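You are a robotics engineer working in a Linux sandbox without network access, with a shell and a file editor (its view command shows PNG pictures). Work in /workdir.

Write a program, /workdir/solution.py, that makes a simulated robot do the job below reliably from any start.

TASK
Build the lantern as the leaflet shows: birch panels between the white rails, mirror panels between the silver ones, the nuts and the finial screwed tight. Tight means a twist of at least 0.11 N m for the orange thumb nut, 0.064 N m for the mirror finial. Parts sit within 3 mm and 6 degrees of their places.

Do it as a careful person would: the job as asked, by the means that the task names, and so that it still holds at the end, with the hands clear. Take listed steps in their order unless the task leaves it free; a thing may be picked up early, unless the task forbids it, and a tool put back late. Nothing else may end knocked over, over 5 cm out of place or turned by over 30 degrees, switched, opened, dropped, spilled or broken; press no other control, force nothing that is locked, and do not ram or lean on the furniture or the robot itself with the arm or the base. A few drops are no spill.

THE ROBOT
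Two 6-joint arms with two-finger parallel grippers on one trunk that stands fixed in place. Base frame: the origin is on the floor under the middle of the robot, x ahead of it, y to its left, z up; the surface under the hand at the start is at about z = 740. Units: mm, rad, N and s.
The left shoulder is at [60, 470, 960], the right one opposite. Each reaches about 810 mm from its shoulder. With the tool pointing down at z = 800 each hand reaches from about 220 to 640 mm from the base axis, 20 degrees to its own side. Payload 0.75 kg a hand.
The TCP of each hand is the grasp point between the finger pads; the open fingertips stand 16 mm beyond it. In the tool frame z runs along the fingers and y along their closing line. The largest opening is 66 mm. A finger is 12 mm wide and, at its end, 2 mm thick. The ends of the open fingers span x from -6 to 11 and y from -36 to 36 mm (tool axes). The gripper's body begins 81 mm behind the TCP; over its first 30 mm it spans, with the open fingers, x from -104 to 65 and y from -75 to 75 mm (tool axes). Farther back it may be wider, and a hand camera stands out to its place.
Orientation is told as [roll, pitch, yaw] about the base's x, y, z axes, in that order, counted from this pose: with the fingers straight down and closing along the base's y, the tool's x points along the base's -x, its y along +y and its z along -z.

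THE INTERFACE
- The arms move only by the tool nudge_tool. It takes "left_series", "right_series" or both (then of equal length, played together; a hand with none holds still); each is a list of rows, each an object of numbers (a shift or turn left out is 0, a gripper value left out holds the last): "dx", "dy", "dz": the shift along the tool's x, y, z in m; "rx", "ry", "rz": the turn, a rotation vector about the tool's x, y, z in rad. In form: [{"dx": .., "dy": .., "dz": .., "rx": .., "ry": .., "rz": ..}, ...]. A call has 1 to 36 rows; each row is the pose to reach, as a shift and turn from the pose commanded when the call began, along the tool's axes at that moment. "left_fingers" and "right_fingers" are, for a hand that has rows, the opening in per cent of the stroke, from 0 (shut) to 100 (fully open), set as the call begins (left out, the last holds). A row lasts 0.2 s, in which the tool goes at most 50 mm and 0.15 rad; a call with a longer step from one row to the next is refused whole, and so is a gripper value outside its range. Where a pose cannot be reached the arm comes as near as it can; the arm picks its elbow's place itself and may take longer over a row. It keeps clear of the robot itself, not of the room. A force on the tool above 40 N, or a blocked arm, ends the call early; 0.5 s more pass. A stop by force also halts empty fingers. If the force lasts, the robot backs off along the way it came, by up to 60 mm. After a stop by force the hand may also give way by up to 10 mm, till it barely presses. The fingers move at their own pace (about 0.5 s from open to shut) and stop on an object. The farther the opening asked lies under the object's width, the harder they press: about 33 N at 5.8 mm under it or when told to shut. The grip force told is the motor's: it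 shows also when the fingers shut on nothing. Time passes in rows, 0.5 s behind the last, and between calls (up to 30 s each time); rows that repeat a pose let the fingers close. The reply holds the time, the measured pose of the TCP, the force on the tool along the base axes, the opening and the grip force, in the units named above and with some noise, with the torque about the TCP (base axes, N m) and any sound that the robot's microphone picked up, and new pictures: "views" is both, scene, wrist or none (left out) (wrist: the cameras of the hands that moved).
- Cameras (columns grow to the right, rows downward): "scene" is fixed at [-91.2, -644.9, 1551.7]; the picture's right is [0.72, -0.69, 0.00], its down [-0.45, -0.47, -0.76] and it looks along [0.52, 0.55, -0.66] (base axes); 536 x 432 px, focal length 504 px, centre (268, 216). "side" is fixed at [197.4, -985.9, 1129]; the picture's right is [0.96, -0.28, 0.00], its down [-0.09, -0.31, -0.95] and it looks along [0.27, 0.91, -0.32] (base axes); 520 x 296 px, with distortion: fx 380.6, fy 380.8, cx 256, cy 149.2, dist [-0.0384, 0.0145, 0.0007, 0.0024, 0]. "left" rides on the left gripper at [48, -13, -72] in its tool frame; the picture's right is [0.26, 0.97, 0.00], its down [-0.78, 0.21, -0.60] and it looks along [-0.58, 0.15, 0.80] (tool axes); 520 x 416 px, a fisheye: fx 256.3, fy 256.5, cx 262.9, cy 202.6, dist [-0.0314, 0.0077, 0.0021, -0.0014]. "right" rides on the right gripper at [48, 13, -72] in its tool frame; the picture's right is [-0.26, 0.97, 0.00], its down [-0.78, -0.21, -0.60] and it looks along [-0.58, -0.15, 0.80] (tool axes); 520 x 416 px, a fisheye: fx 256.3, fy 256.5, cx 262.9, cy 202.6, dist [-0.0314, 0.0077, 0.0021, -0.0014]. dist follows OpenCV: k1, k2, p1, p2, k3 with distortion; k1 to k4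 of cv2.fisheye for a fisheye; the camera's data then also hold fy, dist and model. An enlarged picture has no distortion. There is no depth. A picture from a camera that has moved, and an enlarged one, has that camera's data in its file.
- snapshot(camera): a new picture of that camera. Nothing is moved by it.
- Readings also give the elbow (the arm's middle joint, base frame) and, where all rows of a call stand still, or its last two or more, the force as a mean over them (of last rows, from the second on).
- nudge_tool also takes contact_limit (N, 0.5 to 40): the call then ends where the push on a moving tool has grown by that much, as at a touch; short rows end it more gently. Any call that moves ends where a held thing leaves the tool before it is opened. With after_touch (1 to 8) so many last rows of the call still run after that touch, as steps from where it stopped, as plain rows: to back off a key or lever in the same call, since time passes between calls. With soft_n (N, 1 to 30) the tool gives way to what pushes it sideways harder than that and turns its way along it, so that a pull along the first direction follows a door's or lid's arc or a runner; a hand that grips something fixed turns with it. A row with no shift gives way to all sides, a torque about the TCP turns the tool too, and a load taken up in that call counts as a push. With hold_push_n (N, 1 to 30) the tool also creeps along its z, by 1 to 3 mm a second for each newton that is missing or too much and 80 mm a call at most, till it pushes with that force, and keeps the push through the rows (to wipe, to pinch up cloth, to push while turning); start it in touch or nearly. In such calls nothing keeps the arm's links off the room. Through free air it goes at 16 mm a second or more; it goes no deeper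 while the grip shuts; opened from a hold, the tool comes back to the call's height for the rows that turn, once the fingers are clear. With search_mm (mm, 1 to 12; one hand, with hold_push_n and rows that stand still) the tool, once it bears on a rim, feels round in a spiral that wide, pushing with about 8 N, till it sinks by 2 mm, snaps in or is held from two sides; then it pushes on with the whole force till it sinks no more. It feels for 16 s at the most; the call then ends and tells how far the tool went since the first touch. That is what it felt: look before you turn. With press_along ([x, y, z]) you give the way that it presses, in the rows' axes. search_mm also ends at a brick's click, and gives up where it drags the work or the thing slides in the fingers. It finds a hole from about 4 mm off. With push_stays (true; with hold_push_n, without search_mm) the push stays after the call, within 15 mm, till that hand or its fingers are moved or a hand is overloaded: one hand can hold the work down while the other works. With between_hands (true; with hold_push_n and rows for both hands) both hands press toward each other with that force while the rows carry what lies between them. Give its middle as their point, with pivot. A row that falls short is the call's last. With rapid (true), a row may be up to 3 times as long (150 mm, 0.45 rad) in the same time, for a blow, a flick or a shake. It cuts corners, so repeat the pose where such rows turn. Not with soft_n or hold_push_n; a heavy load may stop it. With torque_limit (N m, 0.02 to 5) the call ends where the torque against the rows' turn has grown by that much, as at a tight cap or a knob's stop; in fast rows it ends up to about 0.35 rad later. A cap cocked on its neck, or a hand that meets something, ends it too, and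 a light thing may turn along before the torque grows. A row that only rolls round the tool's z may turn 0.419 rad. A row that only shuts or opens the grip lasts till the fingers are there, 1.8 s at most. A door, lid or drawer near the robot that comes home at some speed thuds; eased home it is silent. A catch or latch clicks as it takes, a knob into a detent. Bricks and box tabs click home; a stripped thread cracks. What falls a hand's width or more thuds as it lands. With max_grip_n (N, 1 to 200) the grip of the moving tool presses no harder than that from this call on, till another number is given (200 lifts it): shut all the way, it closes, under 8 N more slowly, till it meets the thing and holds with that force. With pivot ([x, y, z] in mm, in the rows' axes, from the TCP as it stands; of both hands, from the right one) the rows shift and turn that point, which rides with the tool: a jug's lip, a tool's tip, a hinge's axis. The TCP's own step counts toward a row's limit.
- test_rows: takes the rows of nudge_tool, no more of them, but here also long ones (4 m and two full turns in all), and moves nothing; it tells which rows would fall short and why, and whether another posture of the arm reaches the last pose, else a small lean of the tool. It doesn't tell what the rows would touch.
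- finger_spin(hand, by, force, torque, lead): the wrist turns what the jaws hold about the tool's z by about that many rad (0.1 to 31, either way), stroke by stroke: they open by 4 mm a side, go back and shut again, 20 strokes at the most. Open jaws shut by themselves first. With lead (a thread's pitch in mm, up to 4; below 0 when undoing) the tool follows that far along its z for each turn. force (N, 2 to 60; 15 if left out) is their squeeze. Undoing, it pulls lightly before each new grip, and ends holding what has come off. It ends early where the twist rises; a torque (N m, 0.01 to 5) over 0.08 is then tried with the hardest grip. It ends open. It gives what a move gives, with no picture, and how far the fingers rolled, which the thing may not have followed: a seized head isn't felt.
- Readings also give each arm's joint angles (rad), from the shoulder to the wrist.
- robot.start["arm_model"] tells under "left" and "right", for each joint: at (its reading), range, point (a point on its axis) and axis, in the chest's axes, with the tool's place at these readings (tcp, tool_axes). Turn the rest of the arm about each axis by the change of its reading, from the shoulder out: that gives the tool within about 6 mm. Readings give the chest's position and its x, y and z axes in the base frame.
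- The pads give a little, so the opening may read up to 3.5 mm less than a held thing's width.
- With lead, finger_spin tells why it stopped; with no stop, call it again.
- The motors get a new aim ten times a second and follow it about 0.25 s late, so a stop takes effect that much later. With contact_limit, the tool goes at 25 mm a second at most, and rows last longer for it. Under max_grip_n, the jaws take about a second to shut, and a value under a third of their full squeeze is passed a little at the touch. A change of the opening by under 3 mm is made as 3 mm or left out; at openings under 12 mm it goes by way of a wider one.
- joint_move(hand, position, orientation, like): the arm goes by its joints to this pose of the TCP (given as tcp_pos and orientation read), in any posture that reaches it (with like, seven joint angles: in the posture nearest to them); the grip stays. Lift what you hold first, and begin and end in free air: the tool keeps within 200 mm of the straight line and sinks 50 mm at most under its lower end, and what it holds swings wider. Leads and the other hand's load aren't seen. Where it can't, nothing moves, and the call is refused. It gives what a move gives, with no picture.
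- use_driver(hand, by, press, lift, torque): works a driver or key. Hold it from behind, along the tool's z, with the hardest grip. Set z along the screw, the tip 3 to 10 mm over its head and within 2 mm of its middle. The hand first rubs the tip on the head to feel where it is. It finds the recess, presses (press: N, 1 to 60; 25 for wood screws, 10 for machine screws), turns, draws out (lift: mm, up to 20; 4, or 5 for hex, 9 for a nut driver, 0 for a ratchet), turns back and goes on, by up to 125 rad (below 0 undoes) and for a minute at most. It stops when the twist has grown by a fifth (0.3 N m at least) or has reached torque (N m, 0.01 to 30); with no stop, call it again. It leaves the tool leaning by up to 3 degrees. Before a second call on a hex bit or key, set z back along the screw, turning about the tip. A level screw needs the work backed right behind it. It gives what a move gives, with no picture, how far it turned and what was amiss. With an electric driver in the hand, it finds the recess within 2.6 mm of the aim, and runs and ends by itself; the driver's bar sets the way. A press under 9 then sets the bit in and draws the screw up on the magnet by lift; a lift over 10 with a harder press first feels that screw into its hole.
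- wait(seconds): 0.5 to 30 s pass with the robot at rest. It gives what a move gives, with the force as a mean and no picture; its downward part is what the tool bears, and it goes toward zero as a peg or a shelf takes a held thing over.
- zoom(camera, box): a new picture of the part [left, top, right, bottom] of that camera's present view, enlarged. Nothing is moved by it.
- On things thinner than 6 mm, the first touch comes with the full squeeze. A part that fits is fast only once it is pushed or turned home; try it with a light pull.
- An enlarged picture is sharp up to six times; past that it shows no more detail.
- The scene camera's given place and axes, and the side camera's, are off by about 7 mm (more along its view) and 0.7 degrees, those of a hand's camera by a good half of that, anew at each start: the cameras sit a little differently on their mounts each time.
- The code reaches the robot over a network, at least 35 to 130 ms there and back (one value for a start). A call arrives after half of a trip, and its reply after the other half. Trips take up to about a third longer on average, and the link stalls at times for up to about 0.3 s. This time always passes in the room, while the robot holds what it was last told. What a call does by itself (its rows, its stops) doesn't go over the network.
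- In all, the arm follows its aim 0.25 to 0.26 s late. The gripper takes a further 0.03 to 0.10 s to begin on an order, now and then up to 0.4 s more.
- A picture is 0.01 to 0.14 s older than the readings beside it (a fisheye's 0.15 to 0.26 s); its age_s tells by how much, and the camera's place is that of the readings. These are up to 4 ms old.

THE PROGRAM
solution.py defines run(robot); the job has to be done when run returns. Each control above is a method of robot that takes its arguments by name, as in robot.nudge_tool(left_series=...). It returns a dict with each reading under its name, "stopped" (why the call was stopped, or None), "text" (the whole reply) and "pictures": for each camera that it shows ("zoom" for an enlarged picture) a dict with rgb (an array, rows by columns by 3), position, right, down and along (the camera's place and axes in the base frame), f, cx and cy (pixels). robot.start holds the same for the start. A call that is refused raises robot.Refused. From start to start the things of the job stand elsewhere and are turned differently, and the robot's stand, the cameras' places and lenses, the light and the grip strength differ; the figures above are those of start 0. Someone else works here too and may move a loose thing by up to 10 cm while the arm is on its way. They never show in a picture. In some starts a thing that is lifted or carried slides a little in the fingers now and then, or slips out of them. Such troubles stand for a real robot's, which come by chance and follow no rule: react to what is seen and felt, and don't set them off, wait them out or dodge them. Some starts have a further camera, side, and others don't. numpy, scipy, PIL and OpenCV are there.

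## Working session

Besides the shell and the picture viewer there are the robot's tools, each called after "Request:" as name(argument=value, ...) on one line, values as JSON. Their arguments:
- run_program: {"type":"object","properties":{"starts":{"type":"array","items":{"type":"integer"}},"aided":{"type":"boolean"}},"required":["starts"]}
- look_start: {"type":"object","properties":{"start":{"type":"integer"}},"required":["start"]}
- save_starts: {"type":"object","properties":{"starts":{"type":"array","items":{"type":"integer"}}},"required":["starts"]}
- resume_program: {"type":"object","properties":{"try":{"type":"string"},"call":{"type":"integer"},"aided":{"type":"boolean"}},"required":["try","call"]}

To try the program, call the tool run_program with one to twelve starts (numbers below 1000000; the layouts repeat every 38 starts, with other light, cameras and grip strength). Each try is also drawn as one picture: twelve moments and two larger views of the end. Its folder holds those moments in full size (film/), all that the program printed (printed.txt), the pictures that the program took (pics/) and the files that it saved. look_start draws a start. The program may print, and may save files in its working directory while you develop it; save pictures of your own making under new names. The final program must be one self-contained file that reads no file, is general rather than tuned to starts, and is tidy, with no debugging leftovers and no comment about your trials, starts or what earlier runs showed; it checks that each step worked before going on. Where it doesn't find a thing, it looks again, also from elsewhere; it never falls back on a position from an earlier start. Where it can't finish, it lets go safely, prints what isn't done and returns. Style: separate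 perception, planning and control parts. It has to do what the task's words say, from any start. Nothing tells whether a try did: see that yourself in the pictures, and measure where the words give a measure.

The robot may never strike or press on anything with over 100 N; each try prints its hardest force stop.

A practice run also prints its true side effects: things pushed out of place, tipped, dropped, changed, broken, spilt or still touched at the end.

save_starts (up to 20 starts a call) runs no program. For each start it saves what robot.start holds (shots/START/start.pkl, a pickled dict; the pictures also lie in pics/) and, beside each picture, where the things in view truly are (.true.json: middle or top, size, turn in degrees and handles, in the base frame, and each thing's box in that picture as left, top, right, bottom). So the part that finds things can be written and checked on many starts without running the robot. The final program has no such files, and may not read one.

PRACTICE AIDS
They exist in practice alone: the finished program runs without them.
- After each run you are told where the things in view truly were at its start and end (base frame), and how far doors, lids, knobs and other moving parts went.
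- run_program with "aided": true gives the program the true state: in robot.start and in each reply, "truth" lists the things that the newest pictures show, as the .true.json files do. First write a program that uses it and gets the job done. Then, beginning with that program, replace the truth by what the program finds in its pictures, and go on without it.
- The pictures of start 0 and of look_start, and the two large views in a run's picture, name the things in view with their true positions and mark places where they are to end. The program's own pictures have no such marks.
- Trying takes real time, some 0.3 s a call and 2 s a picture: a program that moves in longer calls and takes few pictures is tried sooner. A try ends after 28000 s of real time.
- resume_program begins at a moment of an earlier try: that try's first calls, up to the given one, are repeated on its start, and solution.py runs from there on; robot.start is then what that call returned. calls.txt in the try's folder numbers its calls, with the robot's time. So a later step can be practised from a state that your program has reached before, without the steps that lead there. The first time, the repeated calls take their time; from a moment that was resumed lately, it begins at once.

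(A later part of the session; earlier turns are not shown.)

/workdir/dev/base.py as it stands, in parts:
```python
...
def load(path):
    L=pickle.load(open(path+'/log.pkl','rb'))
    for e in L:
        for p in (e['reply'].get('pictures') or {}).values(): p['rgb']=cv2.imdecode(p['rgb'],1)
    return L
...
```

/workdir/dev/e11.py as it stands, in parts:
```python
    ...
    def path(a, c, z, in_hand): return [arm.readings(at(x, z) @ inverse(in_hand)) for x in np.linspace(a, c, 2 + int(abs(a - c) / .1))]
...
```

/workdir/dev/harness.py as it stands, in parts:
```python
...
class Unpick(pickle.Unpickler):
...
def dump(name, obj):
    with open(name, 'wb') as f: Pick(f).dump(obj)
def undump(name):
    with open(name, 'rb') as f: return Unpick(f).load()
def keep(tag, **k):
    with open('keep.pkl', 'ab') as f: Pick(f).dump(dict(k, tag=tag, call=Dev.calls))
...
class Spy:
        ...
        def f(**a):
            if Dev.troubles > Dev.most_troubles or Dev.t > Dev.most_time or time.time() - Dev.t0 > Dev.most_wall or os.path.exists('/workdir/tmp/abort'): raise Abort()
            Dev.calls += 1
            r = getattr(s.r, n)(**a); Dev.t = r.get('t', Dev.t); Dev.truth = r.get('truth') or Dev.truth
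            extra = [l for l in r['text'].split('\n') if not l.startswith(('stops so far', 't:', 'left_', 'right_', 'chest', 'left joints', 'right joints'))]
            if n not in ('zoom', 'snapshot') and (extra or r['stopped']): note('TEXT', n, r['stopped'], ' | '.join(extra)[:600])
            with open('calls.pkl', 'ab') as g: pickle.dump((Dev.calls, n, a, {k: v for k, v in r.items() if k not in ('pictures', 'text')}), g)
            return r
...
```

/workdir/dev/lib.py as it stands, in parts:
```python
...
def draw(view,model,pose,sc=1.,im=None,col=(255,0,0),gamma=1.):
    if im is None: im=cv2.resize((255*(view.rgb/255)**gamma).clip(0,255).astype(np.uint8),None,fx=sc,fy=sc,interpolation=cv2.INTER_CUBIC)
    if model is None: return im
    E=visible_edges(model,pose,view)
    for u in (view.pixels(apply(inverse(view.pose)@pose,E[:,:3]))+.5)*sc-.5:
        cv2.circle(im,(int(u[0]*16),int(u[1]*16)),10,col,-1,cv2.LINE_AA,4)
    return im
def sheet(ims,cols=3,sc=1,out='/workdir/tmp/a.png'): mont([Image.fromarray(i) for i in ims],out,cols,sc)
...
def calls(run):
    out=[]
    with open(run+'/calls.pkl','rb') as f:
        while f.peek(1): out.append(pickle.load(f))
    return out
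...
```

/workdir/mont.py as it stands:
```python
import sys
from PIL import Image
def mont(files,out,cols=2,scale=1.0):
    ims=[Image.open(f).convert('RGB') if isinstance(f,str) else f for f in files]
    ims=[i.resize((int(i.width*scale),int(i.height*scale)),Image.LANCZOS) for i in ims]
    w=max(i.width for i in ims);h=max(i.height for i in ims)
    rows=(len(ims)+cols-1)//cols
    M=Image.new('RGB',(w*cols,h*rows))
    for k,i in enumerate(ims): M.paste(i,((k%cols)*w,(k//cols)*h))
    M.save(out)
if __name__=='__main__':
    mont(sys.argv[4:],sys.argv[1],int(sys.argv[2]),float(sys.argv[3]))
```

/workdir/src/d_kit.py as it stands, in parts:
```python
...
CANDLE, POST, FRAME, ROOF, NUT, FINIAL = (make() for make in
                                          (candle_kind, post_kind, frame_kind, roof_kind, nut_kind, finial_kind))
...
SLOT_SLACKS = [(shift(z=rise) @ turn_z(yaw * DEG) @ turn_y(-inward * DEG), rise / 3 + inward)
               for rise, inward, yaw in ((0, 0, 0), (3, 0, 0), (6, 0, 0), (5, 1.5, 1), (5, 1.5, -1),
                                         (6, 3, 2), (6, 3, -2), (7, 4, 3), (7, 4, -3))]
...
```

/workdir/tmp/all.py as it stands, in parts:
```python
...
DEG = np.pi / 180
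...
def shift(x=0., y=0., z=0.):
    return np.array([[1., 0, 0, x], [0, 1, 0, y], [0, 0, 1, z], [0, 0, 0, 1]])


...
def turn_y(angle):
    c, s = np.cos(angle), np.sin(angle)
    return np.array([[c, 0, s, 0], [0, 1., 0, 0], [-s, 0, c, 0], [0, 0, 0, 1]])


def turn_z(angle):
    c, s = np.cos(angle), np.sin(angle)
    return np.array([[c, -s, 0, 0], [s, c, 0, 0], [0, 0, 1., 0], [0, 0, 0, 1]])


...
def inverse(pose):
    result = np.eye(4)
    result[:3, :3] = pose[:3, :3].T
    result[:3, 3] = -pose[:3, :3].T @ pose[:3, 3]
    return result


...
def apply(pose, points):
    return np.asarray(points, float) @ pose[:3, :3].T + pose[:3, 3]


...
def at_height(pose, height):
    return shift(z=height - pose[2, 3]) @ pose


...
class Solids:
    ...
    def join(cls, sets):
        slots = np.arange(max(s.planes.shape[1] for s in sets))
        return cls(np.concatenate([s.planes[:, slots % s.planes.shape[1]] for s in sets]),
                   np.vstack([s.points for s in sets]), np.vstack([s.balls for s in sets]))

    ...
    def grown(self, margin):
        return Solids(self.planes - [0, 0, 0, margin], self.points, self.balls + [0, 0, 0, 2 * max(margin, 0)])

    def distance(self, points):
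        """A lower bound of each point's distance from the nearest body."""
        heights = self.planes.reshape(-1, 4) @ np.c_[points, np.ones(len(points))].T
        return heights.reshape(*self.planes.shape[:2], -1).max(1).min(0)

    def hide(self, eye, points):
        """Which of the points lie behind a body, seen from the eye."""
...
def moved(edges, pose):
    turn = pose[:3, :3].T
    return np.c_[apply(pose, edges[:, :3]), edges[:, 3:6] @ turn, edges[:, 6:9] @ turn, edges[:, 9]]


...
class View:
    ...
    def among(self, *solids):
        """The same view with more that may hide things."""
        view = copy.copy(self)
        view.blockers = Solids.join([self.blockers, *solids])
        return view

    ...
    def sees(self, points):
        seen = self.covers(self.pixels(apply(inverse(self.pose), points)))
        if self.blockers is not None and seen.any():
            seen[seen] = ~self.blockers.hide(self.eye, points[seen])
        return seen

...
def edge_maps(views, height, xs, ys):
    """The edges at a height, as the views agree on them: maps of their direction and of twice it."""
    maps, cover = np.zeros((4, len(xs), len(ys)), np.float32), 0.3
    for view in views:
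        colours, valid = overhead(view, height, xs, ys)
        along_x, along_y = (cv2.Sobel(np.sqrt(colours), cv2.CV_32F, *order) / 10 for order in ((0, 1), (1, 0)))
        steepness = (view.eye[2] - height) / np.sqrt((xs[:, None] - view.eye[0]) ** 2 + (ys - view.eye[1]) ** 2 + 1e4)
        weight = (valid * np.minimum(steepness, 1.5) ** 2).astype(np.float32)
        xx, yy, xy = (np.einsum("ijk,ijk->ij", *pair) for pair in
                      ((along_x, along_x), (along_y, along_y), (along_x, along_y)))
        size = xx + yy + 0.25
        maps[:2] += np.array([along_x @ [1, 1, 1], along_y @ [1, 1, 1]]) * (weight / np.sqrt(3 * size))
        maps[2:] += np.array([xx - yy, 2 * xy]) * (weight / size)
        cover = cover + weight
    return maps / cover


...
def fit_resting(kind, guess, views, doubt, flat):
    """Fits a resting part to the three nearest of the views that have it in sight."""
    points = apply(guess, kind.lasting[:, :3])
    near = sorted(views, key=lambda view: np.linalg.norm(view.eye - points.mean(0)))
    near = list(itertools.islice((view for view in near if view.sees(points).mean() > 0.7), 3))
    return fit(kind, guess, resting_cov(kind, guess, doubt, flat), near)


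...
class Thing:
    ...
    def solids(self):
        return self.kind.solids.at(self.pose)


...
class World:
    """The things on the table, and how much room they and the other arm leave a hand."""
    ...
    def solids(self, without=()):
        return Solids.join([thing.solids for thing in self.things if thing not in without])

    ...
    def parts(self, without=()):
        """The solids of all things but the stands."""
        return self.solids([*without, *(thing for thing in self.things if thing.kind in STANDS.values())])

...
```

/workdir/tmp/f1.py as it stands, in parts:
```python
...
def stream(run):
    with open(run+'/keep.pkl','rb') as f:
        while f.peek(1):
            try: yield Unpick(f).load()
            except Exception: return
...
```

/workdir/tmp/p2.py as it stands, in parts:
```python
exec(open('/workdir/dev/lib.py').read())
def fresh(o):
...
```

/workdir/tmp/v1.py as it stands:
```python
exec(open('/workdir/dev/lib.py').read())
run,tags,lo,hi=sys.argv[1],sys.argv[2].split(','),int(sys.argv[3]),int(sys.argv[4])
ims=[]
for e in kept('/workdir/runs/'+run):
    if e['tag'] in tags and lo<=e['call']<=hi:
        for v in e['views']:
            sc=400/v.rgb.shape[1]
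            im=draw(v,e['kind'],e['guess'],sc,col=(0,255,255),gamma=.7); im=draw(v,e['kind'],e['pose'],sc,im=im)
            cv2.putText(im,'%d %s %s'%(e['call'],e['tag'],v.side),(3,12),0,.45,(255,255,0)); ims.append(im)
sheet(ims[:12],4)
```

```bash
cd /workdir && cat > tmp/g0.py <<'E'
exec(open('/workdir/dev/lib.py').read())
def stream(run):
    with open(run+'/keep.pkl','rb') as f:
        while f.peek(1):
            try: yield Unpick(f).load()
            except Exception as e: print(run,'ERR',e); return
os.makedirs('/workdir/tmp/fall',exist_ok=True)
for run in sys.argv[1:]:
    if not os.path.exists(run+'/keep.pkl'): continue
    n=0
    for e in stream(run):
        if e['tag']=='stock':
            n+=1
            if sum(e['wanted'].values()) in (1,2) and n>1:
                name='%s_%d'%(os.path.basename(run).replace('start',''),e['call']); dump('/workdir/tmp/fall/'+name+'.pkl',e)
                print(name,len(e['views']),{k.name:v for k,v in e['wanted'].items()},e.get('truth') is not None)
E
python3 tmp/g0.py runs/013_* runs/016_* runs/017_* runs/018_* runs/019_* 2>&1 | tail -70
```

```text
018_117_548 4 {'mirror panel': 1} False
018_117_562 4 {'mirror panel': 1} False
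018_117_588 12 {'mirror panel': 1} False
018_117_612 16 {'mirror panel': 1} False
018_117_638 16 {'mirror panel': 1} False
018_132_391 4 {'birch panel': 1} False
018_132_405 4 {'birch panel': 1} False
018_132_438 4 {'birch panel': 2} False
018_382_242 4 {'post': 1} False
018_382_362 4 {'post': 1} False
018_382_388 12 {'post': 1} False
018_384_78 4 {'candle': 1} False
018_384_254 4 {'post': 1} False
018_384_268 4 {'post': 1} False
018_384_295 4 {'post': 1} False
018_384_340 4 {'post': 1} False
018_384_365 12 {'post': 1} False
018_386_87 4 {'candle': 1} False
018_386_113 12 {'candle': 1} False
018_386_139 16 {'candle': 1} False
018_386_165 16 {'candle': 1} False
018_390_214 4 {'post': 1} False
018_390_298 12 {'post': 1} False
018_390_324 16 {'post': 1} False
018_390_350 16 {'post': 1, 'birch panel': 1} False
018_47_346 4 {'birch panel': 1} False
018_47_371 12 {'birch panel': 1} False
018_47_397 16 {'birch panel': 1} False
018_47_423 16 {'birch panel': 1} False
018_47_474 4 {'mirror panel': 1} False
018_47_488 4 {'mirror panel': 1} False
018_47_532 4 {'mirror panel': 1} False
018_47_654 4 {'frame': 1} False
018_52_310 4 {'birch panel': 1} False
018_52_437 4 {'birch panel': 1} False
018_52_457 4 {'birch panel': 1, 'mirror panel': 1} False
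018_52_471 4 {'birch panel': 1} False
018_52_498 4 {'birch panel': 1} False
018_52_518 4 {'birch panel': 1} False
018_52_545 4 {'birch panel': 1} False
018_52_567 4 {'birch panel': 1} False
018_52_589 4 {'birch panel': 1} False
019_115_77 4 {'candle': 1} False
019_115_103 4 {'candle': 1} False
019_122_347 4 {'birch panel': 1} False
019_122_383 4 {'birch panel': 1} False
019_122_397 4 {'birch panel': 1} False
019_122_417 4 {'birch panel': 2} False
019_128_353 4 {'birch panel': 1} False
019_128_438 4 {'birch panel': 1} False
019_129_404 4 {'mirror panel': 1} False
019_129_523 4 {'mirror panel': 1} False
019_129_545 4 {'mirror panel': 1} False
019_129_570 12 {'mirror panel': 1} False
019_129_596 16 {'mirror panel': 1} False
019_129_611 4 {'mirror panel': 1} False
019_129_636 12 {'mirror panel': 1} False
019_129_657 4 {'mirror panel': 1} False
019_129_682 12 {'mirror panel': 1} False
019_129_703 4 {'mirror panel': 1} False
019_129_728 12 {'mirror panel': 1} False
019_129_751 4 {'mirror panel': 1} False
019_129_776 12 {'mirror panel': 1} False
019_129_799 4 {'mirror panel': 1} False
019_129_824 12 {'mirror panel': 1} False
019_129_851 16 {'mirror panel': 1} False
019_129_877 16 {'mirror panel': 1} False
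019_392_194 4 {'nut': 1} False
019_392_243 4 {'finial': 1} False
019_47_187 4 {'nut': 1} False
```

```bash
cd /workdir && cat > tmp/aslant.py <<'E'
def edge_field(views, xs, ys, zs):
    """How the views' edges run through the points of a grid, as one matrix m for each point.

    For a direction t, t @ m @ t is near 1 if an edge runs along it in all the views.
    """
    pairs = np.array([(0, 0), (1, 1), (2, 2), (0, 1), (0, 2), (1, 2)]).T
    field, cover = np.zeros((6, len(zs), len(xs), len(ys)), np.float32), np.zeros((len(zs), len(xs), len(ys)), np.float32)
    for view in views:
        along_x, along_y = (cv2.Sobel(np.sqrt(view.rgb), cv2.CV_32F, *order) / 8 for order in ((1, 0), (0, 1)))
        xx, yy, xy = (np.einsum("ijk,ijk->ij", *pair) for pair in ((along_x, along_x), (along_y, along_y), (along_x, along_y)))
        doubled = cv2.GaussianBlur(np.dstack([xx - yy, 2 * xy]) / (xx + yy + SAT)[..., None], (0, 0), BLUR)
        right, down, ahead = view.pose[:3, :3].T
        for level, z in enumerate(zs):
            points = np.stack(np.broadcast_arrays(xs[:, None], ys[None, :], float(z)), -1)
            pixels = view.pixels(apply(inverse(view.pose), points)).astype(np.float32)
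            rays = points - view.eye
            rays /= np.linalg.norm(rays, axis=-1, keepdims=True)
            seen = view.sees(points.reshape(-1, 3)).reshape(points.shape[:2]) * np.clip(-3 * rays[..., 2] - 1.2, 0, 1)
            cos, sin = cv2.remap(doubled, pixels, None, cv2.INTER_LINEAR).transpose(2, 0, 1) * seen
            half = (rays + ahead) / (1.001 + rays @ ahead)[..., None]
            u, v = ((axis - (rays @ axis)[..., None] * half).transpose(2, 0, 1) for axis in (right, down))
            i, j = pairs
            field[:, level] -= cos * (u[i] * u[j] - v[i] * v[j]) + sin * (u[i] * v[j] + v[i] * u[j])
            cover[level] += seen
    return field / np.maximum(cover, 2.5)

SAT, BLUR = 0.25, 1.2
def attitudes(kind, step):
    """Turns of a part, a step apart at its rim, of which no two look alike."""
    size = np.linalg.norm(np.ptp(kind.skin, axis=0)) / 2
    folds = 6 if kind is FRAME else kind.folds
    angle = min(1.6 * step / size, 15 * DEG)
    for tilt in np.linspace(0, 90 if len(kind.rests) > 1 else 64, 9) * DEG:
        rolls = max(1, round(2 * np.pi * np.sin(tilt) / (folds * 10 * DEG))) if folds else 1
        period = 2 * np.pi if tilt else 2 * np.pi / (folds or 1e3)
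        for roll, yaw in itertools.product(np.arange(rolls) / rolls * 2 * np.pi / (folds or 1), np.arange(0, period, angle)):
            yield turn_z(yaw) @ turn_y(tilt) @ turn_z(roll)


def aslant_candidates(kind, views, region, count):
    size = np.linalg.norm(np.ptp(kind.skin, axis=0)) / 2
    step = float(np.clip(size / 14, 2, 4)); steps = np.array([step, step, 7.])
    pad = int(size / step) + 2
    xs, ys = (np.arange(low - pad * step, high + pad * step, step) for low, high in zip(region.min(0)[:2], region.max(0)[:2]))
    levels = 20
    zs = -10.5 + 7. * np.arange(levels + 2 * size / 7 + 1)
    t0 = time.time()
    field = edge_field(views, xs, ys, zs)
    t1 = time.time()
    shape = levels, len(xs) - 2 * pad, len(ys) - 2 * pad
    best, which, poses = np.zeros(shape, np.float32), np.zeros(shape, int), []
    middle = np.array([0, 0, kind.height / 2])
    for turn in attitudes(kind, step):
        pose = at_height(turn @ shift(*-middle), 0)
        pose = shift(*-apply(turn, middle)[:2], -apply(turn, kind.solids.points)[:, 2].min()) @ turn
        eye = apply(inverse(pose), (0, 0, 400))
        edges = kind.edges(eye)
        edges = moved(edges[~kind.solids.grown(-0.4).hide(eye, edges[:, :3])], pose)
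        edges = edges[np.linspace(0, len(edges) - 1, 36).astype(int)]
        scores = np.zeros(shape, np.float32)
        for (i, j, k), (x, y, z) in zip(np.rint(edges[:, :3] / steps).astype(int) + [pad, pad, 0], edges[:, 3:6]):
            scores += np.tensordot(np.float32([x * x, y * y, z * z, 2 * x * y, 2 * x * z, 2 * y * z]) / 36, field[:, k:k + shape[0], i:i + shape[1], j:j + shape[2]], 1)
        np.putmask(which, scores > best, len(poses)); np.maximum(best, scores, out=best); poses.append(pose)
    cells = zip(*np.nonzero(best == maximum_filter(best, (3, 5, 5))))
    print('  field %.1f search %.1f n %d' % (t1 - t0, time.time() - t1, len(poses)))
    return [(best[k, i, j], shift(xs[i + pad], ys[j + pad], zs[k]) @ poses[which[k, i, j]]) for k, i, j in sorted(cells, key=lambda cell: -best[cell])[:count]]
E
cat > tmp/g1.py <<'E'
exec(open('/workdir/dev/lib.py').read())
ims=[]
for n in sys.argv[1:]:
    e=undump('/workdir/tmp/fall/'+n+'.pkl'); c=e['region'].mean(0)
    V=e['views'][:4]
    v=V[0]; im=draw(v,None,None,gamma=.8); cv2.putText(im,n+' '+' '.join(k.name for k in e['wanted']),(3,14),0,.5,(255,255,0)); ims.append(im)
sheet(ims,4,.75)
E
python3 tmp/g1.py 018_132_391 018_382_242 018_382_362 018_384_78 018_384_254 018_384_340 018_386_87 018_390_214 018_47_654 018_52_437 019_115_77 019_122_347 019_129_404 019_129_523 019_128_353 019_47_187
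```

```text
(no output)
```

View /workdir/tmp/a.png

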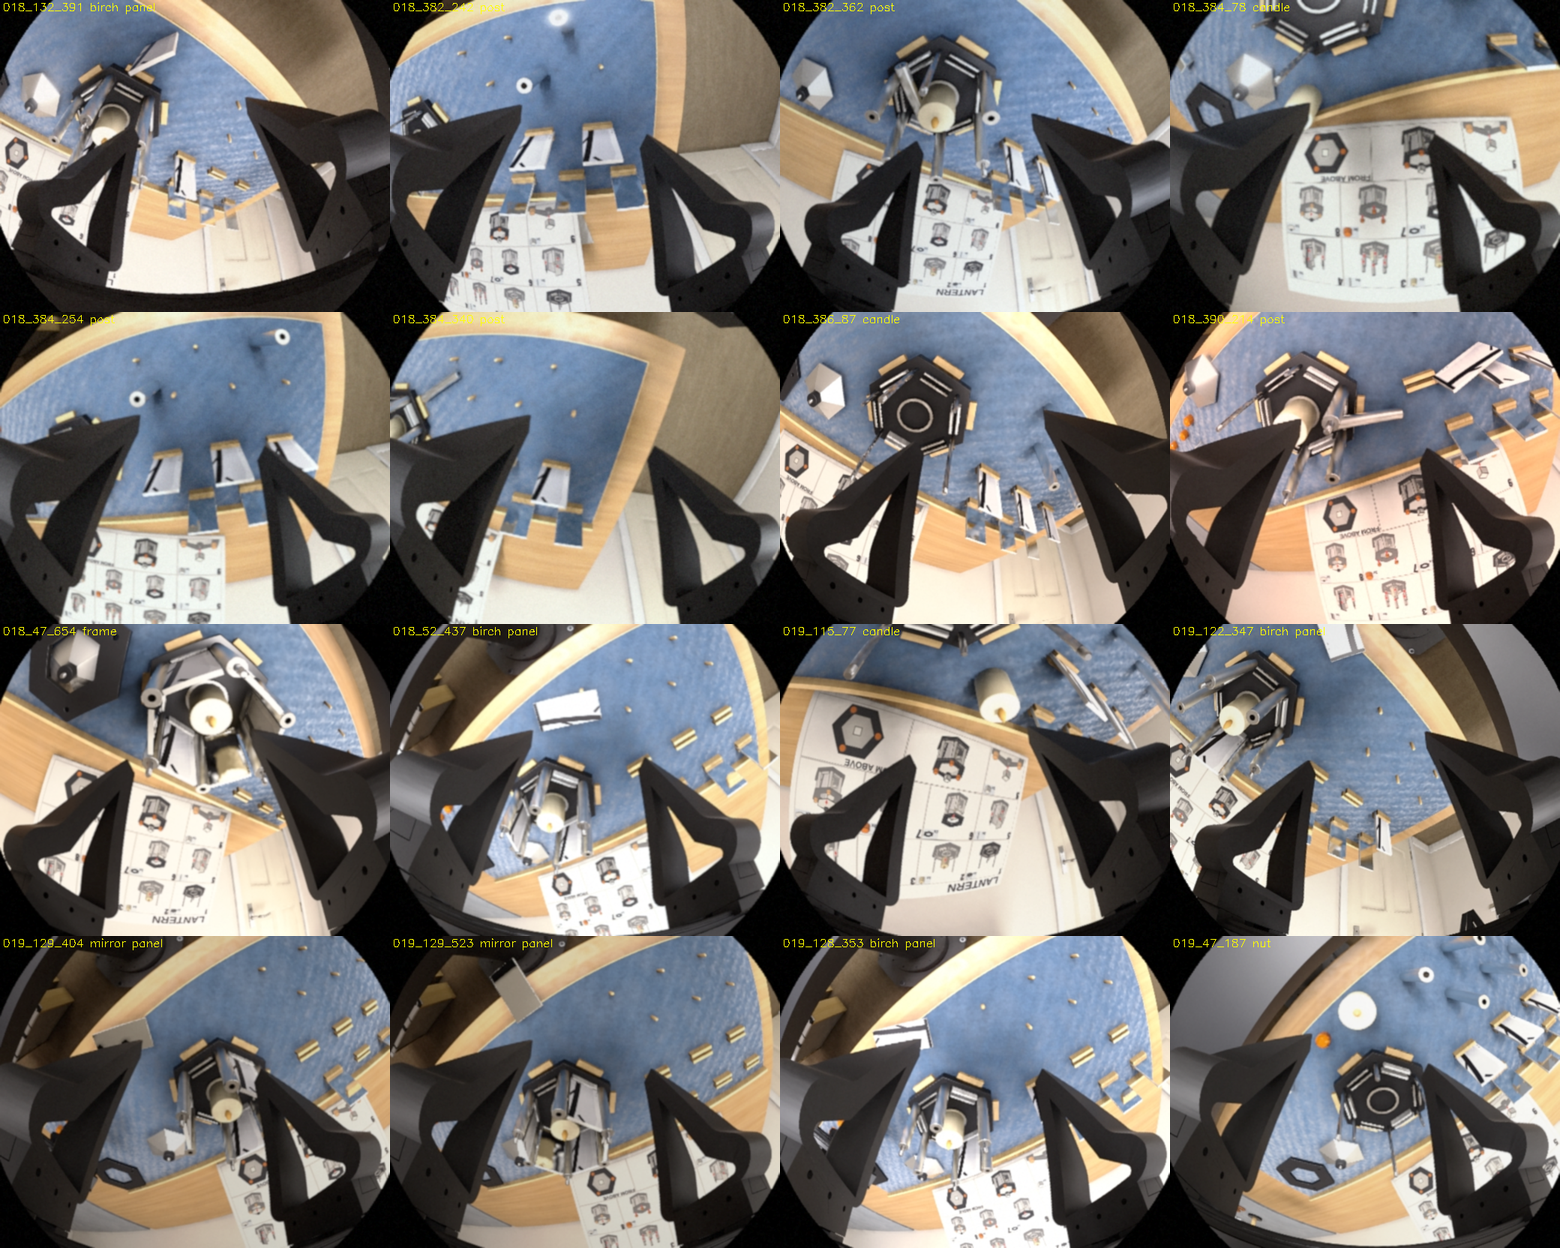

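```bash
cd /workdir && cat > tmp/g2.py <<'E'
exec(open('/workdir/dev/lib.py').read())
exec(open('/workdir/tmp/aslant.py').read())
ims=[]
for n in sys.argv[1:]:
    e=undump('/workdir/tmp/fall/'+n+'.pkl'); w=World(None); w.things=e['things']
    V=[v.among(w.parts()) for v in e['views']]; kind=list(e['wanted'])[0]
    print(n,kind.name); R=[]
    for score,pose in aslant_candidates(kind,V,e['region'],10):
        r=fit_resting(kind,pose,V,2.5,False); r=fit_resting(kind,r.pose,V,1.5,False)
        P=apply(r.pose,kind.skin)
        R.append((score+r.match,r)); print('   %.2f m %.2f w %.2f n %d'%(score,r.match,r.worst,r.count),apply(r.pose,(0,0,kind.height/2)).round(),'tilt %.0f low %.0f dist %.0f'%(np.arccos(r.pose[2,2])/DEG,P[:,2].min(),w.parts().distance(P).min()))
    r=max(R,key=lambda x:x[0])[1]
    v=max(V,key=lambda v:v.sees(apply(r.pose,kind.skin)).mean()-np.linalg.norm(v.eye-r.pose[:3,3])/1000)
    im=draw(v,kind,r.pose,gamma=.8); cv2.putText(im,n,(3,14),0,.5,(255,255,0)); ims.append(im)
sheet(ims,3,1)
E
OMP_NUM_THREADS=1 python3 tmp/g2.py 018_382_362 018_390_214 018_47_654 019_115_77 019_122_347 019_129_523
```

```text
018_382_362 post
  field 3.1 search 15.5 n 441
   0.31 m 0.62 w 0.38 n 178 [-30. -25.  30.] tilt 89 low 21 dist -2
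   0.28 m 0.43 w 0.33 n 214 [-33. -25.  29.] tilt 56 low -4 dist -7
   0.26 m 0.00 w 0.00 n 0 [-1. 65. 63.] tilt 0 low 16 dist -2
   0.25 m 0.00 w 0.00 n 0 [ -19. -120.   60.] tilt 90 low 52 dist 21
   0.24 m 0.32 w 0.21 n 256 [-45.  52.  24.] tilt 95 low 12 dist -2
   0.24 m 0.35 w 0.14 n 234 [-38.  67.   9.] tilt 89 low 0 dist -1
   0.24 m 0.00 w 0.00 n 0 [   6. -130.   54.] tilt 90 low 46 dist 36
   0.24 m 0.38 w 0.14 n 286 [-82.   5.  22.] tilt 94 low 11 dist 2
   0.24 m 0.25 w 0.16 n 311 [-77.  -2.  17.] tilt 92 low 7 dist -3
   0.24 m 0.00 w 0.00 n 0 [  -1. -117.   54.] tilt 90 low 46 dist 28
018_390_214 post
  field 3.2 search 17.5 n 441
   0.35 m 0.74 w 0.06 n 88 [ 138. -101.   11.] tilt 91 low 3 dist 62
   0.34 m 0.39 w 0.23 n 198 [96. -2. 19.] tilt 85 low 7 dist -2
   0.33 m 0.82 w 0.31 n 88 [148. -93.  13.] tilt 90 low 5 dist 49
   0.31 m 0.00 w 0.00 n 0 [108.  -8.   5.] tilt 90 low -4 dist -6
   0.29 m 0.71 w 0.41 n 80 [ 153. -129.   -5.] tilt 90 low -13 dist 65
   0.29 m 0.66 w 0.26 n 85 [ 156. -117.    3.] tilt 90 low -5 dist 56
   0.29 m 0.00 w 0.00 n 0 [122. -70.  54.] tilt 90 low 46 dist 41
   0.26 m 0.78 w 0.43 n 229 [  52. -155.    7.] tilt 88 low -3 dist 75
   0.25 m 0.83 w 0.36 n 98 [  41. -156.   13.] tilt 87 low 3 dist 71
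   0.25 m 0.45 w 0.24 n 262 [33. 60. 19.] tilt 92 low 9 dist -4
018_47_654 frame
  field 5.2 search 65.1 n 2853
   0.42 m 0.84 w 0.80 n 694 [-126. -129.   19.] tilt 10 low 1 dist -2
   0.25 m 0.45 w 0.34 n 609 [ -43. -160.   57.] tilt 43 low -3 dist 21
   0.25 m 0.36 w 0.20 n 573 [ -63. -185.   39.] tilt 47 low -18 dist 24
   0.25 m 0.49 w 0.22 n 491 [ -34. -165.   42.] tilt 46 low -14 dist 25
   0.24 m 0.46 w 0.08 n 428 [ -18. -148.   60.] tilt 46 low -1 dist 12
   0.24 m 0.43 w 0.24 n 633 [ -88. -193.   51.] tilt 43 low -2 dist 25
   0.23 m 0.56 w 0.53 n 580 [   9. -129.   51.] tilt 46 low -11 dist 3
   0.23 m 0.61 w 0.62 n 537 [  38. -111.   51.] tilt 46 low -10 dist -5
   0.22 m 0.45 w 0.39 n 688 [ -86. -167.   60.] tilt 42 low 4 dist 27
   0.22 m 0.51 w 0.38 n 566 [  27. -108.   72.] tilt 46 low 11 dist -1
019_115_77 candle
  field 2.1 search 11.4 n 441
   0.50 m 0.00 w 0.00 n 0 [-1. -0. 26.] tilt 0 low -11 dist -6
   0.32 m 0.94 w 0.88 n 252 [137. -40.  38.] tilt 1 low 1 dist 42
   0.26 m 0.35 w 0.27 n 257 [  70. -213.   28.] tilt 58 low -10 dist 112
   0.24 m 0.58 w 0.44 n 244 [  52. -186.   56.] tilt 46 low 15 dist 84
   0.24 m 0.57 w 0.46 n 221 [ 215. -164.   39.] tilt 34 low -4 dist 95
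   0.23 m 0.00 w 0.00 n 0 [  9. -45.  26.] tilt 90 low 4 dist -6
   0.23 m 0.00 w 0.00 n 0 [44. 14. 26.] tilt 90 low 4 dist -6
   0.22 m 0.00 w 0.00 n 0 [ 30. -35.  26.] tilt 90 low 4 dist -6
   0.22 m 0.35 w 0.25 n 158 [17. -1. 51.] tilt 32 low 8 dist -6
   0.22 m 0.00 w 0.00 n 0 [ 44. -14.  26.] tilt 90 low 4 dist -6
019_122_347 birch panel
  field 2.6 search 149.5 n 5638
   0.48 m 0.82 w 0.72 n 332 [-64. 155.   2.] tilt 94 low -8 dist 53
   0.42 m 0.62 w 0.06 n 363 [ 13. 221. -10.] tilt 90 low -14 dist 84
   0.42 m 0.62 w 0.04 n 358 [ 32. 232.  -9.] tilt 90 low -14 dist 93
   0.40 m 0.62 w 0.05 n 337 [ 57. 246.  -9.] tilt 90 low -13 dist 104
   0.35 m 0.58 w 0.11 n 309 [-27. 198. -11.] tilt 91 low -15 dist 85
   0.35 m 0.60 w 0.07 n 106 [-153.  130.   -1.] tilt 87 low -7 dist 88
   0.31 m 0.55 w 0.18 n 347 [-41. 191. -12.] tilt 90 low -16 dist 83
   0.29 m 0.45 w 0.13 n 238 [-111.  153.   -8.] tilt 90 low -13 dist 88
   0.29 m 0.33 w 0.05 n 244 [-114.  204.   -7.] tilt 92 low -11 dist 134
   0.28 m 0.46 w 0.20 n 231 [-89. 196.  11.] tilt 88 low -14 dist 125
019_129_523 mirror panel
  field 1.9 search 145.9 n 5638
   0.49 m 0.71 w 0.20 n 309 [ -2. 216.  -7.] tilt 90 low -11 dist 87
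   0.43 m 0.74 w 0.41 n 347 [-121.  147.   -8.] tilt 90 low -12 dist 87
   0.40 m 0.61 w 0.03 n 358 [-143.  136.   -9.] tilt 90 low -14 dist 88
   0.38 m 0.59 w 0.02 n 338 [-168.  121.   -9.] tilt 89 low -14 dist 89
   0.34 m 0.61 w 0.53 n 346 [-70. 198.  -2.] tilt 78 low -15 dist 87
   0.27 m 0.48 w 0.32 n 331 [-146.  187.  -13.] tilt 90 low -18 dist 121
   0.27 m 0.61 w 0.00 n 121 [ 94. 272.  -8.] tilt 90 low -14 dist 150
   0.27 m 0.52 w 0.13 n 318 [ 26. 212.  16.] tilt 91 low -7 dist 90
   0.27 m 0.43 w 0.39 n 105 [-27. 257.  -8.] tilt 90 low -11 dist 121
   0.27 m 0.49 w 0.12 n 331 [ 34. 183. -10.] tilt 90 low -17 dist 51/workdir/tmp/all.py:330: RuntimeWarning: divide by zero encountered in scalar divide
  half = np.arccos(min(radius / np.linalg.norm(away), 0.99))
```

View /workdir/tmp/a.png

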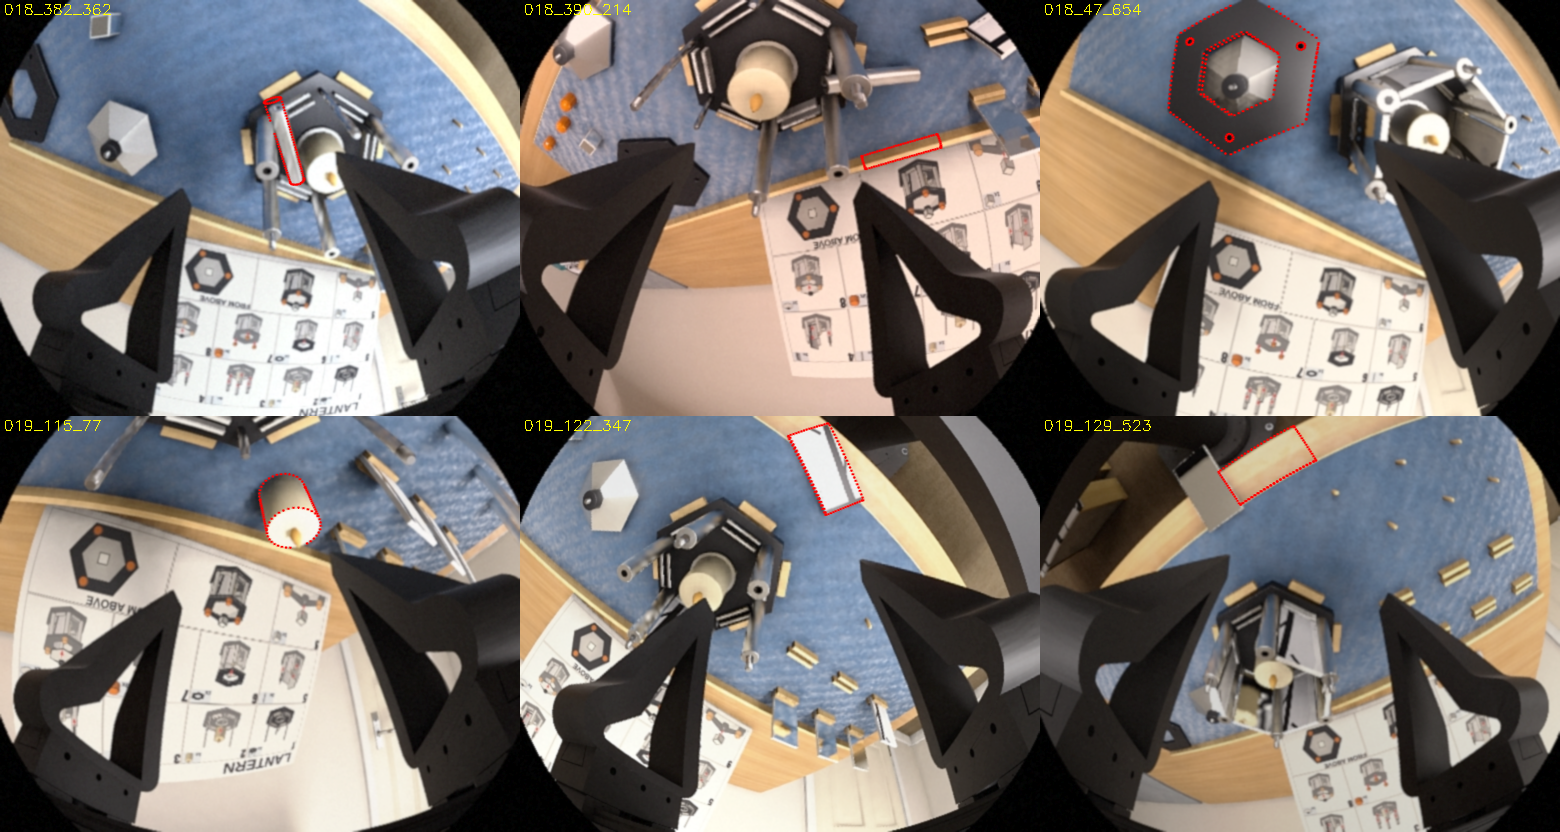

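```bash
cd /workdir && grep -vE " (aim|travel|cand|anchor|watch) " runs/019_start115/log.txt | awk '$1>=55 && $1<=104' | cut -c1-220; python3 tmp/v1.py 019_start115 seen,held,placed 55 104; python3 - <<'E'
exec(open('/workdir/dev/lib.py').read())
for n,name,a,r in calls('/workdir/runs/019_start115'):
    if 58<=n<=95 and name=='nudge_tool':
        s='left' if 'left_series' in a else 'right'
        print(n,round(r['t'],1),s,len(a[s+'_series']),a.get(s+'_fingers'),r[s+'_tcp_pos'],r[s+'_gripper_width'],r[s+'_force'],r['stopped'])
E
```

```text
  63   99.3 found roof 1.67 [-129.6  -117.98    0.  ] 1.00 1 43.23
  63   99.3 found nut 1.56 [-383.53  -74.33    0.  ] 1.00 3 94.12
  63   99.3 found nut 1.53 [-326.81  -41.84    0.  ] 1.00 2 43.52
  63   99.3 found frame 1.52 [-323.76 -249.31    0.  ] 1.00 1 82.87
  63   99.3 found nut 1.51 [-270.53   -9.8     0.  ] 1.00 1 42.95
  63   99.3 found post 1.39 [203.55 264.67   0.  ] 1.00 6 101.91
  63   99.3 found post 1.35 [ 65.46 183.21   0.  ] 1.00 5 102.23
  63   99.3 found post 1.34 [267.59 233.86   0.  ] 1.00 4 54.80
  63   99.3 found post 1.28 [134.42 223.21   0.  ] 1.00 3 63.94
  63   99.3 found post 1.27 [198.98 192.35   0.  ] 1.00 2 54.98
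  63   99.3 found mirror panel 1.27 [231.65   0.77   0.  ] 1.00 3 137.88
  63   99.3 found finial 1.23 [-263.52  -81.58    0.  ] 1.00 1 46.36
  63   99.3 found mirror panel 1.21 [309.31  47.58   0.  ] 1.00 2 44.76
  63   99.3 found birch panel 1.18 [231.03 101.06   0.  ] 1.00 3 78.32
  63   99.3 found birch panel 1.16 [309.14 146.21   0.  ] 1.00 2 44.35
  63   99.3 found candle 1.16 [  89.7  -102.61    0.  ] 1.00 1 39.26
  63   99.3 found birch panel 1.15 [153.29  56.05   0.  ] 1.00 1 43.97
  63   99.3 found mirror panel 1.11 [386.09  93.06   0.  ] 1.00 1 43.25
  63   99.3 found post 1.06 [129.91 152.     0.  ] 1.00 1 55.01
  63   99.3 found nut 0.87 [-266.76  -86.56    0.  ] 1.00 0 -8.73
  63   99.3 found finial 0.86 [153.11 380.03   0.  ] 1.00 0 -27.70
  63   99.3 found nut 0.82 [236.67 262.75   0.  ] 1.00 0 14.41
  63   99.3 found nut 0.82 [373.98  90.36   0.  ] 1.00 0 -2.33
  63   99.3 found nut 0.78 [296.51  45.16   0.  ] 1.00 0 -2.04
  63   99.3 found nut 0.76 [237.97  12.01   0.  ] 1.00 0 -2.31
  63   99.3 found finial 0.75 [280.76 340.03   0.  ] 1.00 0 71.54
  63   99.3 missing {}
  63   99.3 CHECKPOINT candle cpu 21.75 wall 258.13
  63   99.3 PLAN candle right 3.50 30.00 True [ 0.   0.  15.8] 0.00
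  65  120.5 seen candle 0.24 0.11 82 [ 4.41 10.36  0.26 -0.07 -0.01  0.01]
  65  120.5 TROUBLE the candle isn't where it was
  77  132.6 found candle 1.58 [137.5  -39.92   0.  ] 1.00 1 43.04
  77  132.6 found candle 1.32 [135.89 -39.8    2.37] 1.00 0 -13.38
  77  132.6 found candle 0.85 [145.5  -40.92 -10.  ] 1.00 0 -19.11
  77  132.6 found candle 0.83 [-4.93  6.59  9.25] 1.00 0 -4.88
  77  132.6 found candle 0.81 [  73.15 -242.22   22.  ] 0.00 0 102.06
  77  132.6 found candle 0.77 [  68.6  -238.57   27.38] 0.03 0 97.79
  77  132.6 missing {}
  77  132.6 CHECKPOINT candle cpu 28.92 wall 319.26
  77  132.6 PLAN candle left 2.00 20.00 False [ -8.09 151.85   0.  ] 0.00
  79  143.0 seen candle 0.90 0.79 84 [-1.43  1.89  0.38  0.32 -0.22  4.58]
  87  152.3 gripped 42.10 [ 0.67 -0.31  0.42 -0.02  0.67  0.29] 32.80
  89  158.4 TEXT nudge_tool stopped in row 5 (left hand): the held thing left the tool; the commanded pose is now the measured one heard: thud | stopped in row 5 (left hand): the held thing left the tool; the commanded p
  89  158.4 TROUBLE the candle slipped out of the fingers
 103  172.6 found candle 1.21 [148.   -18.44  25.71] -0.04 1 1.31
 103  172.6 found candle 1.15 [148.03 -21.72  22.  ] 0.00 0 -17.44
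 103  172.6 found candle 1.15 [147.9  -17.81  26.94] -0.04 0 -14.15
 103  172.6 found candle 0.98 [13.75 15.36 12.65] 1.00 0 -3.33
 103  172.6 found candle 0.95 [ 210.39 -156.22    5.32] 1.00 0 97.21
 103  172.6 found candle 0.95 [ 214.3  -165.92    0.  ] 1.00 0 105.51
 103  172.6 found candle 0.84 [ 209.68 -147.14   12.08] 1.00 0 88.85
 103  172.6 found candle 0.82 [ 215.56 -178.01  -10.  ] 1.00 0 116.55
 103  172.6 found candle 0.79 [ 188.4  -196.83   22.  ] 0.00 0 124.43
 103  172.6 found candle 0.75 [ 215.48 -166.5    42.82] 0.03 0 63.31
 103  172.6 found candle 0.71 [ 207.63 -136.11   17.48] 1.00 0 78.88
 103  172.6 found candle 0.71 [ 216.41 -182.23   12.  ] 0.00 0 74.33
 103  172.6 missing {}
 103  172.6 CHECKPOINT candle cpu 38.82 wall 390.18
 103  172.6 TROUBLE no way to bring the candle to its place
58 95.1 right 8 100.0 [504.2, -419.6, 1005.0] 65.9 [-9.9, -0.6, -2.5] None
60 97.3 right 7 100.0 [495.2, -251.1, 1003.8] 65.9 [-5.0, -2.3, -0.6] None
62 99.3 right 6 100.0 [464.1, -111.6, 996.0] 65.9 [-10.7, -9.1, -4.9] None
64 120.5 right 8 100.0 [569.0, -35.6, 860.5] 65.9 [1.3, 1.0, 3.9] None
66 121.6 left 1 None [357.0, 332.1, 1009.5] 65.9 [0.3, -1.3, 2.3] None
67 122.4 left 1 None [357.0, 332.2, 1009.5] 65.9 [1.3, -1.2, 1.3] None
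68 123.2 right 1 None [567.3, -36.5, 855.5] 65.9 [10.9, 10.9, -1.1] None
69 125.2 right 7 None [568.2, -36.5, 920.5] 65.9 [3.4, 4.6, -2.6] None
70 126.8 right 5 100.0 [510.1, -29.1, 906.5] 65.9 [-1.7, -1.7, 1.3] None
72 128.9 right 6 100.0 [441.6, -35.1, 934.4] 65.9 [3.4, 4.3, -3.2] None
74 130.8 right 5 100.0 [487.2, -117.1, 939.4] 65.9 [-10.4, -9.9, -3.1] None
76 132.6 right 5 100.0 [554.0, -113.1, 920.1] 65.9 [2.8, 2.8, 2.2] None
78 143.0 left 13 100.0 [543.4, 27.5, 851.0] 65.9 [3.8, -2.7, 1.8] None
80 144.2 left 1 93.93939393939394 [543.4, 27.5, 850.7] 62.0 [-1.2, 0.4, 2.0] None
81 146.3 left 7 None [542.7, 31.5, 803.6] 62.0 [-1.0, 0.9, 1.8] None
82 147.1 left 1 None [543.6, 30.6, 802.4] 62.0 [-8.4, 7.8, 1.0] None
83 147.9 left 1 None [547.5, 30.2, 806.3] 62.0 [6.7, -6.4, -1.3] None
84 148.8 left 1 None [546.6, 28.8, 805.9] 62.0 [-0.1, 1.0, -1.4] None
85 149.7 left 1 None [544.6, 30.2, 801.4] 62.0 [-4.8, 3.9, -2.1] None
86 150.8 left 2 None [543.4, 32.0, 794.9] 62.0 [-7.4, 7.5, 1.8] None
87 152.3 left 1 0.0 [543.3, 31.9, 794.7] 42.1 [-11.0, 10.8, 2.4] None
88 154.6 left 8 None [544.9, 33.0, 844.0] 42.1 [1.2, -0.9, -5.7] None
89 158.4 left 17 None [548.4, 30.0, 1017.1] 0.0 [2.0, -1.3, 0.9] stopped in row 5 (left hand): the held thing left the tool; the commanded pose is now the measured one
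90 159.2 left 1 None [548.4, 30.0, 1017.0] 0.0 [1.3, -1.0, 0.5] None
91 160.1 left 1 None [548.4, 30.0, 1017.0] 0.0 [0.8, -0.5, 1.1] None
92 160.9 right 1 None [553.3, -114.7, 915.2] 65.9 [10.6, 8.7, 1.0] None
93 161.7 right 1 None [553.3, -114.7, 915.3] 65.9 [10.8, 8.1, 1.3] None
94 163.8 left 7 100.0 [521.3, 123.9, 925.5] 65.9 [4.9, -4.4, -2.5] None
```

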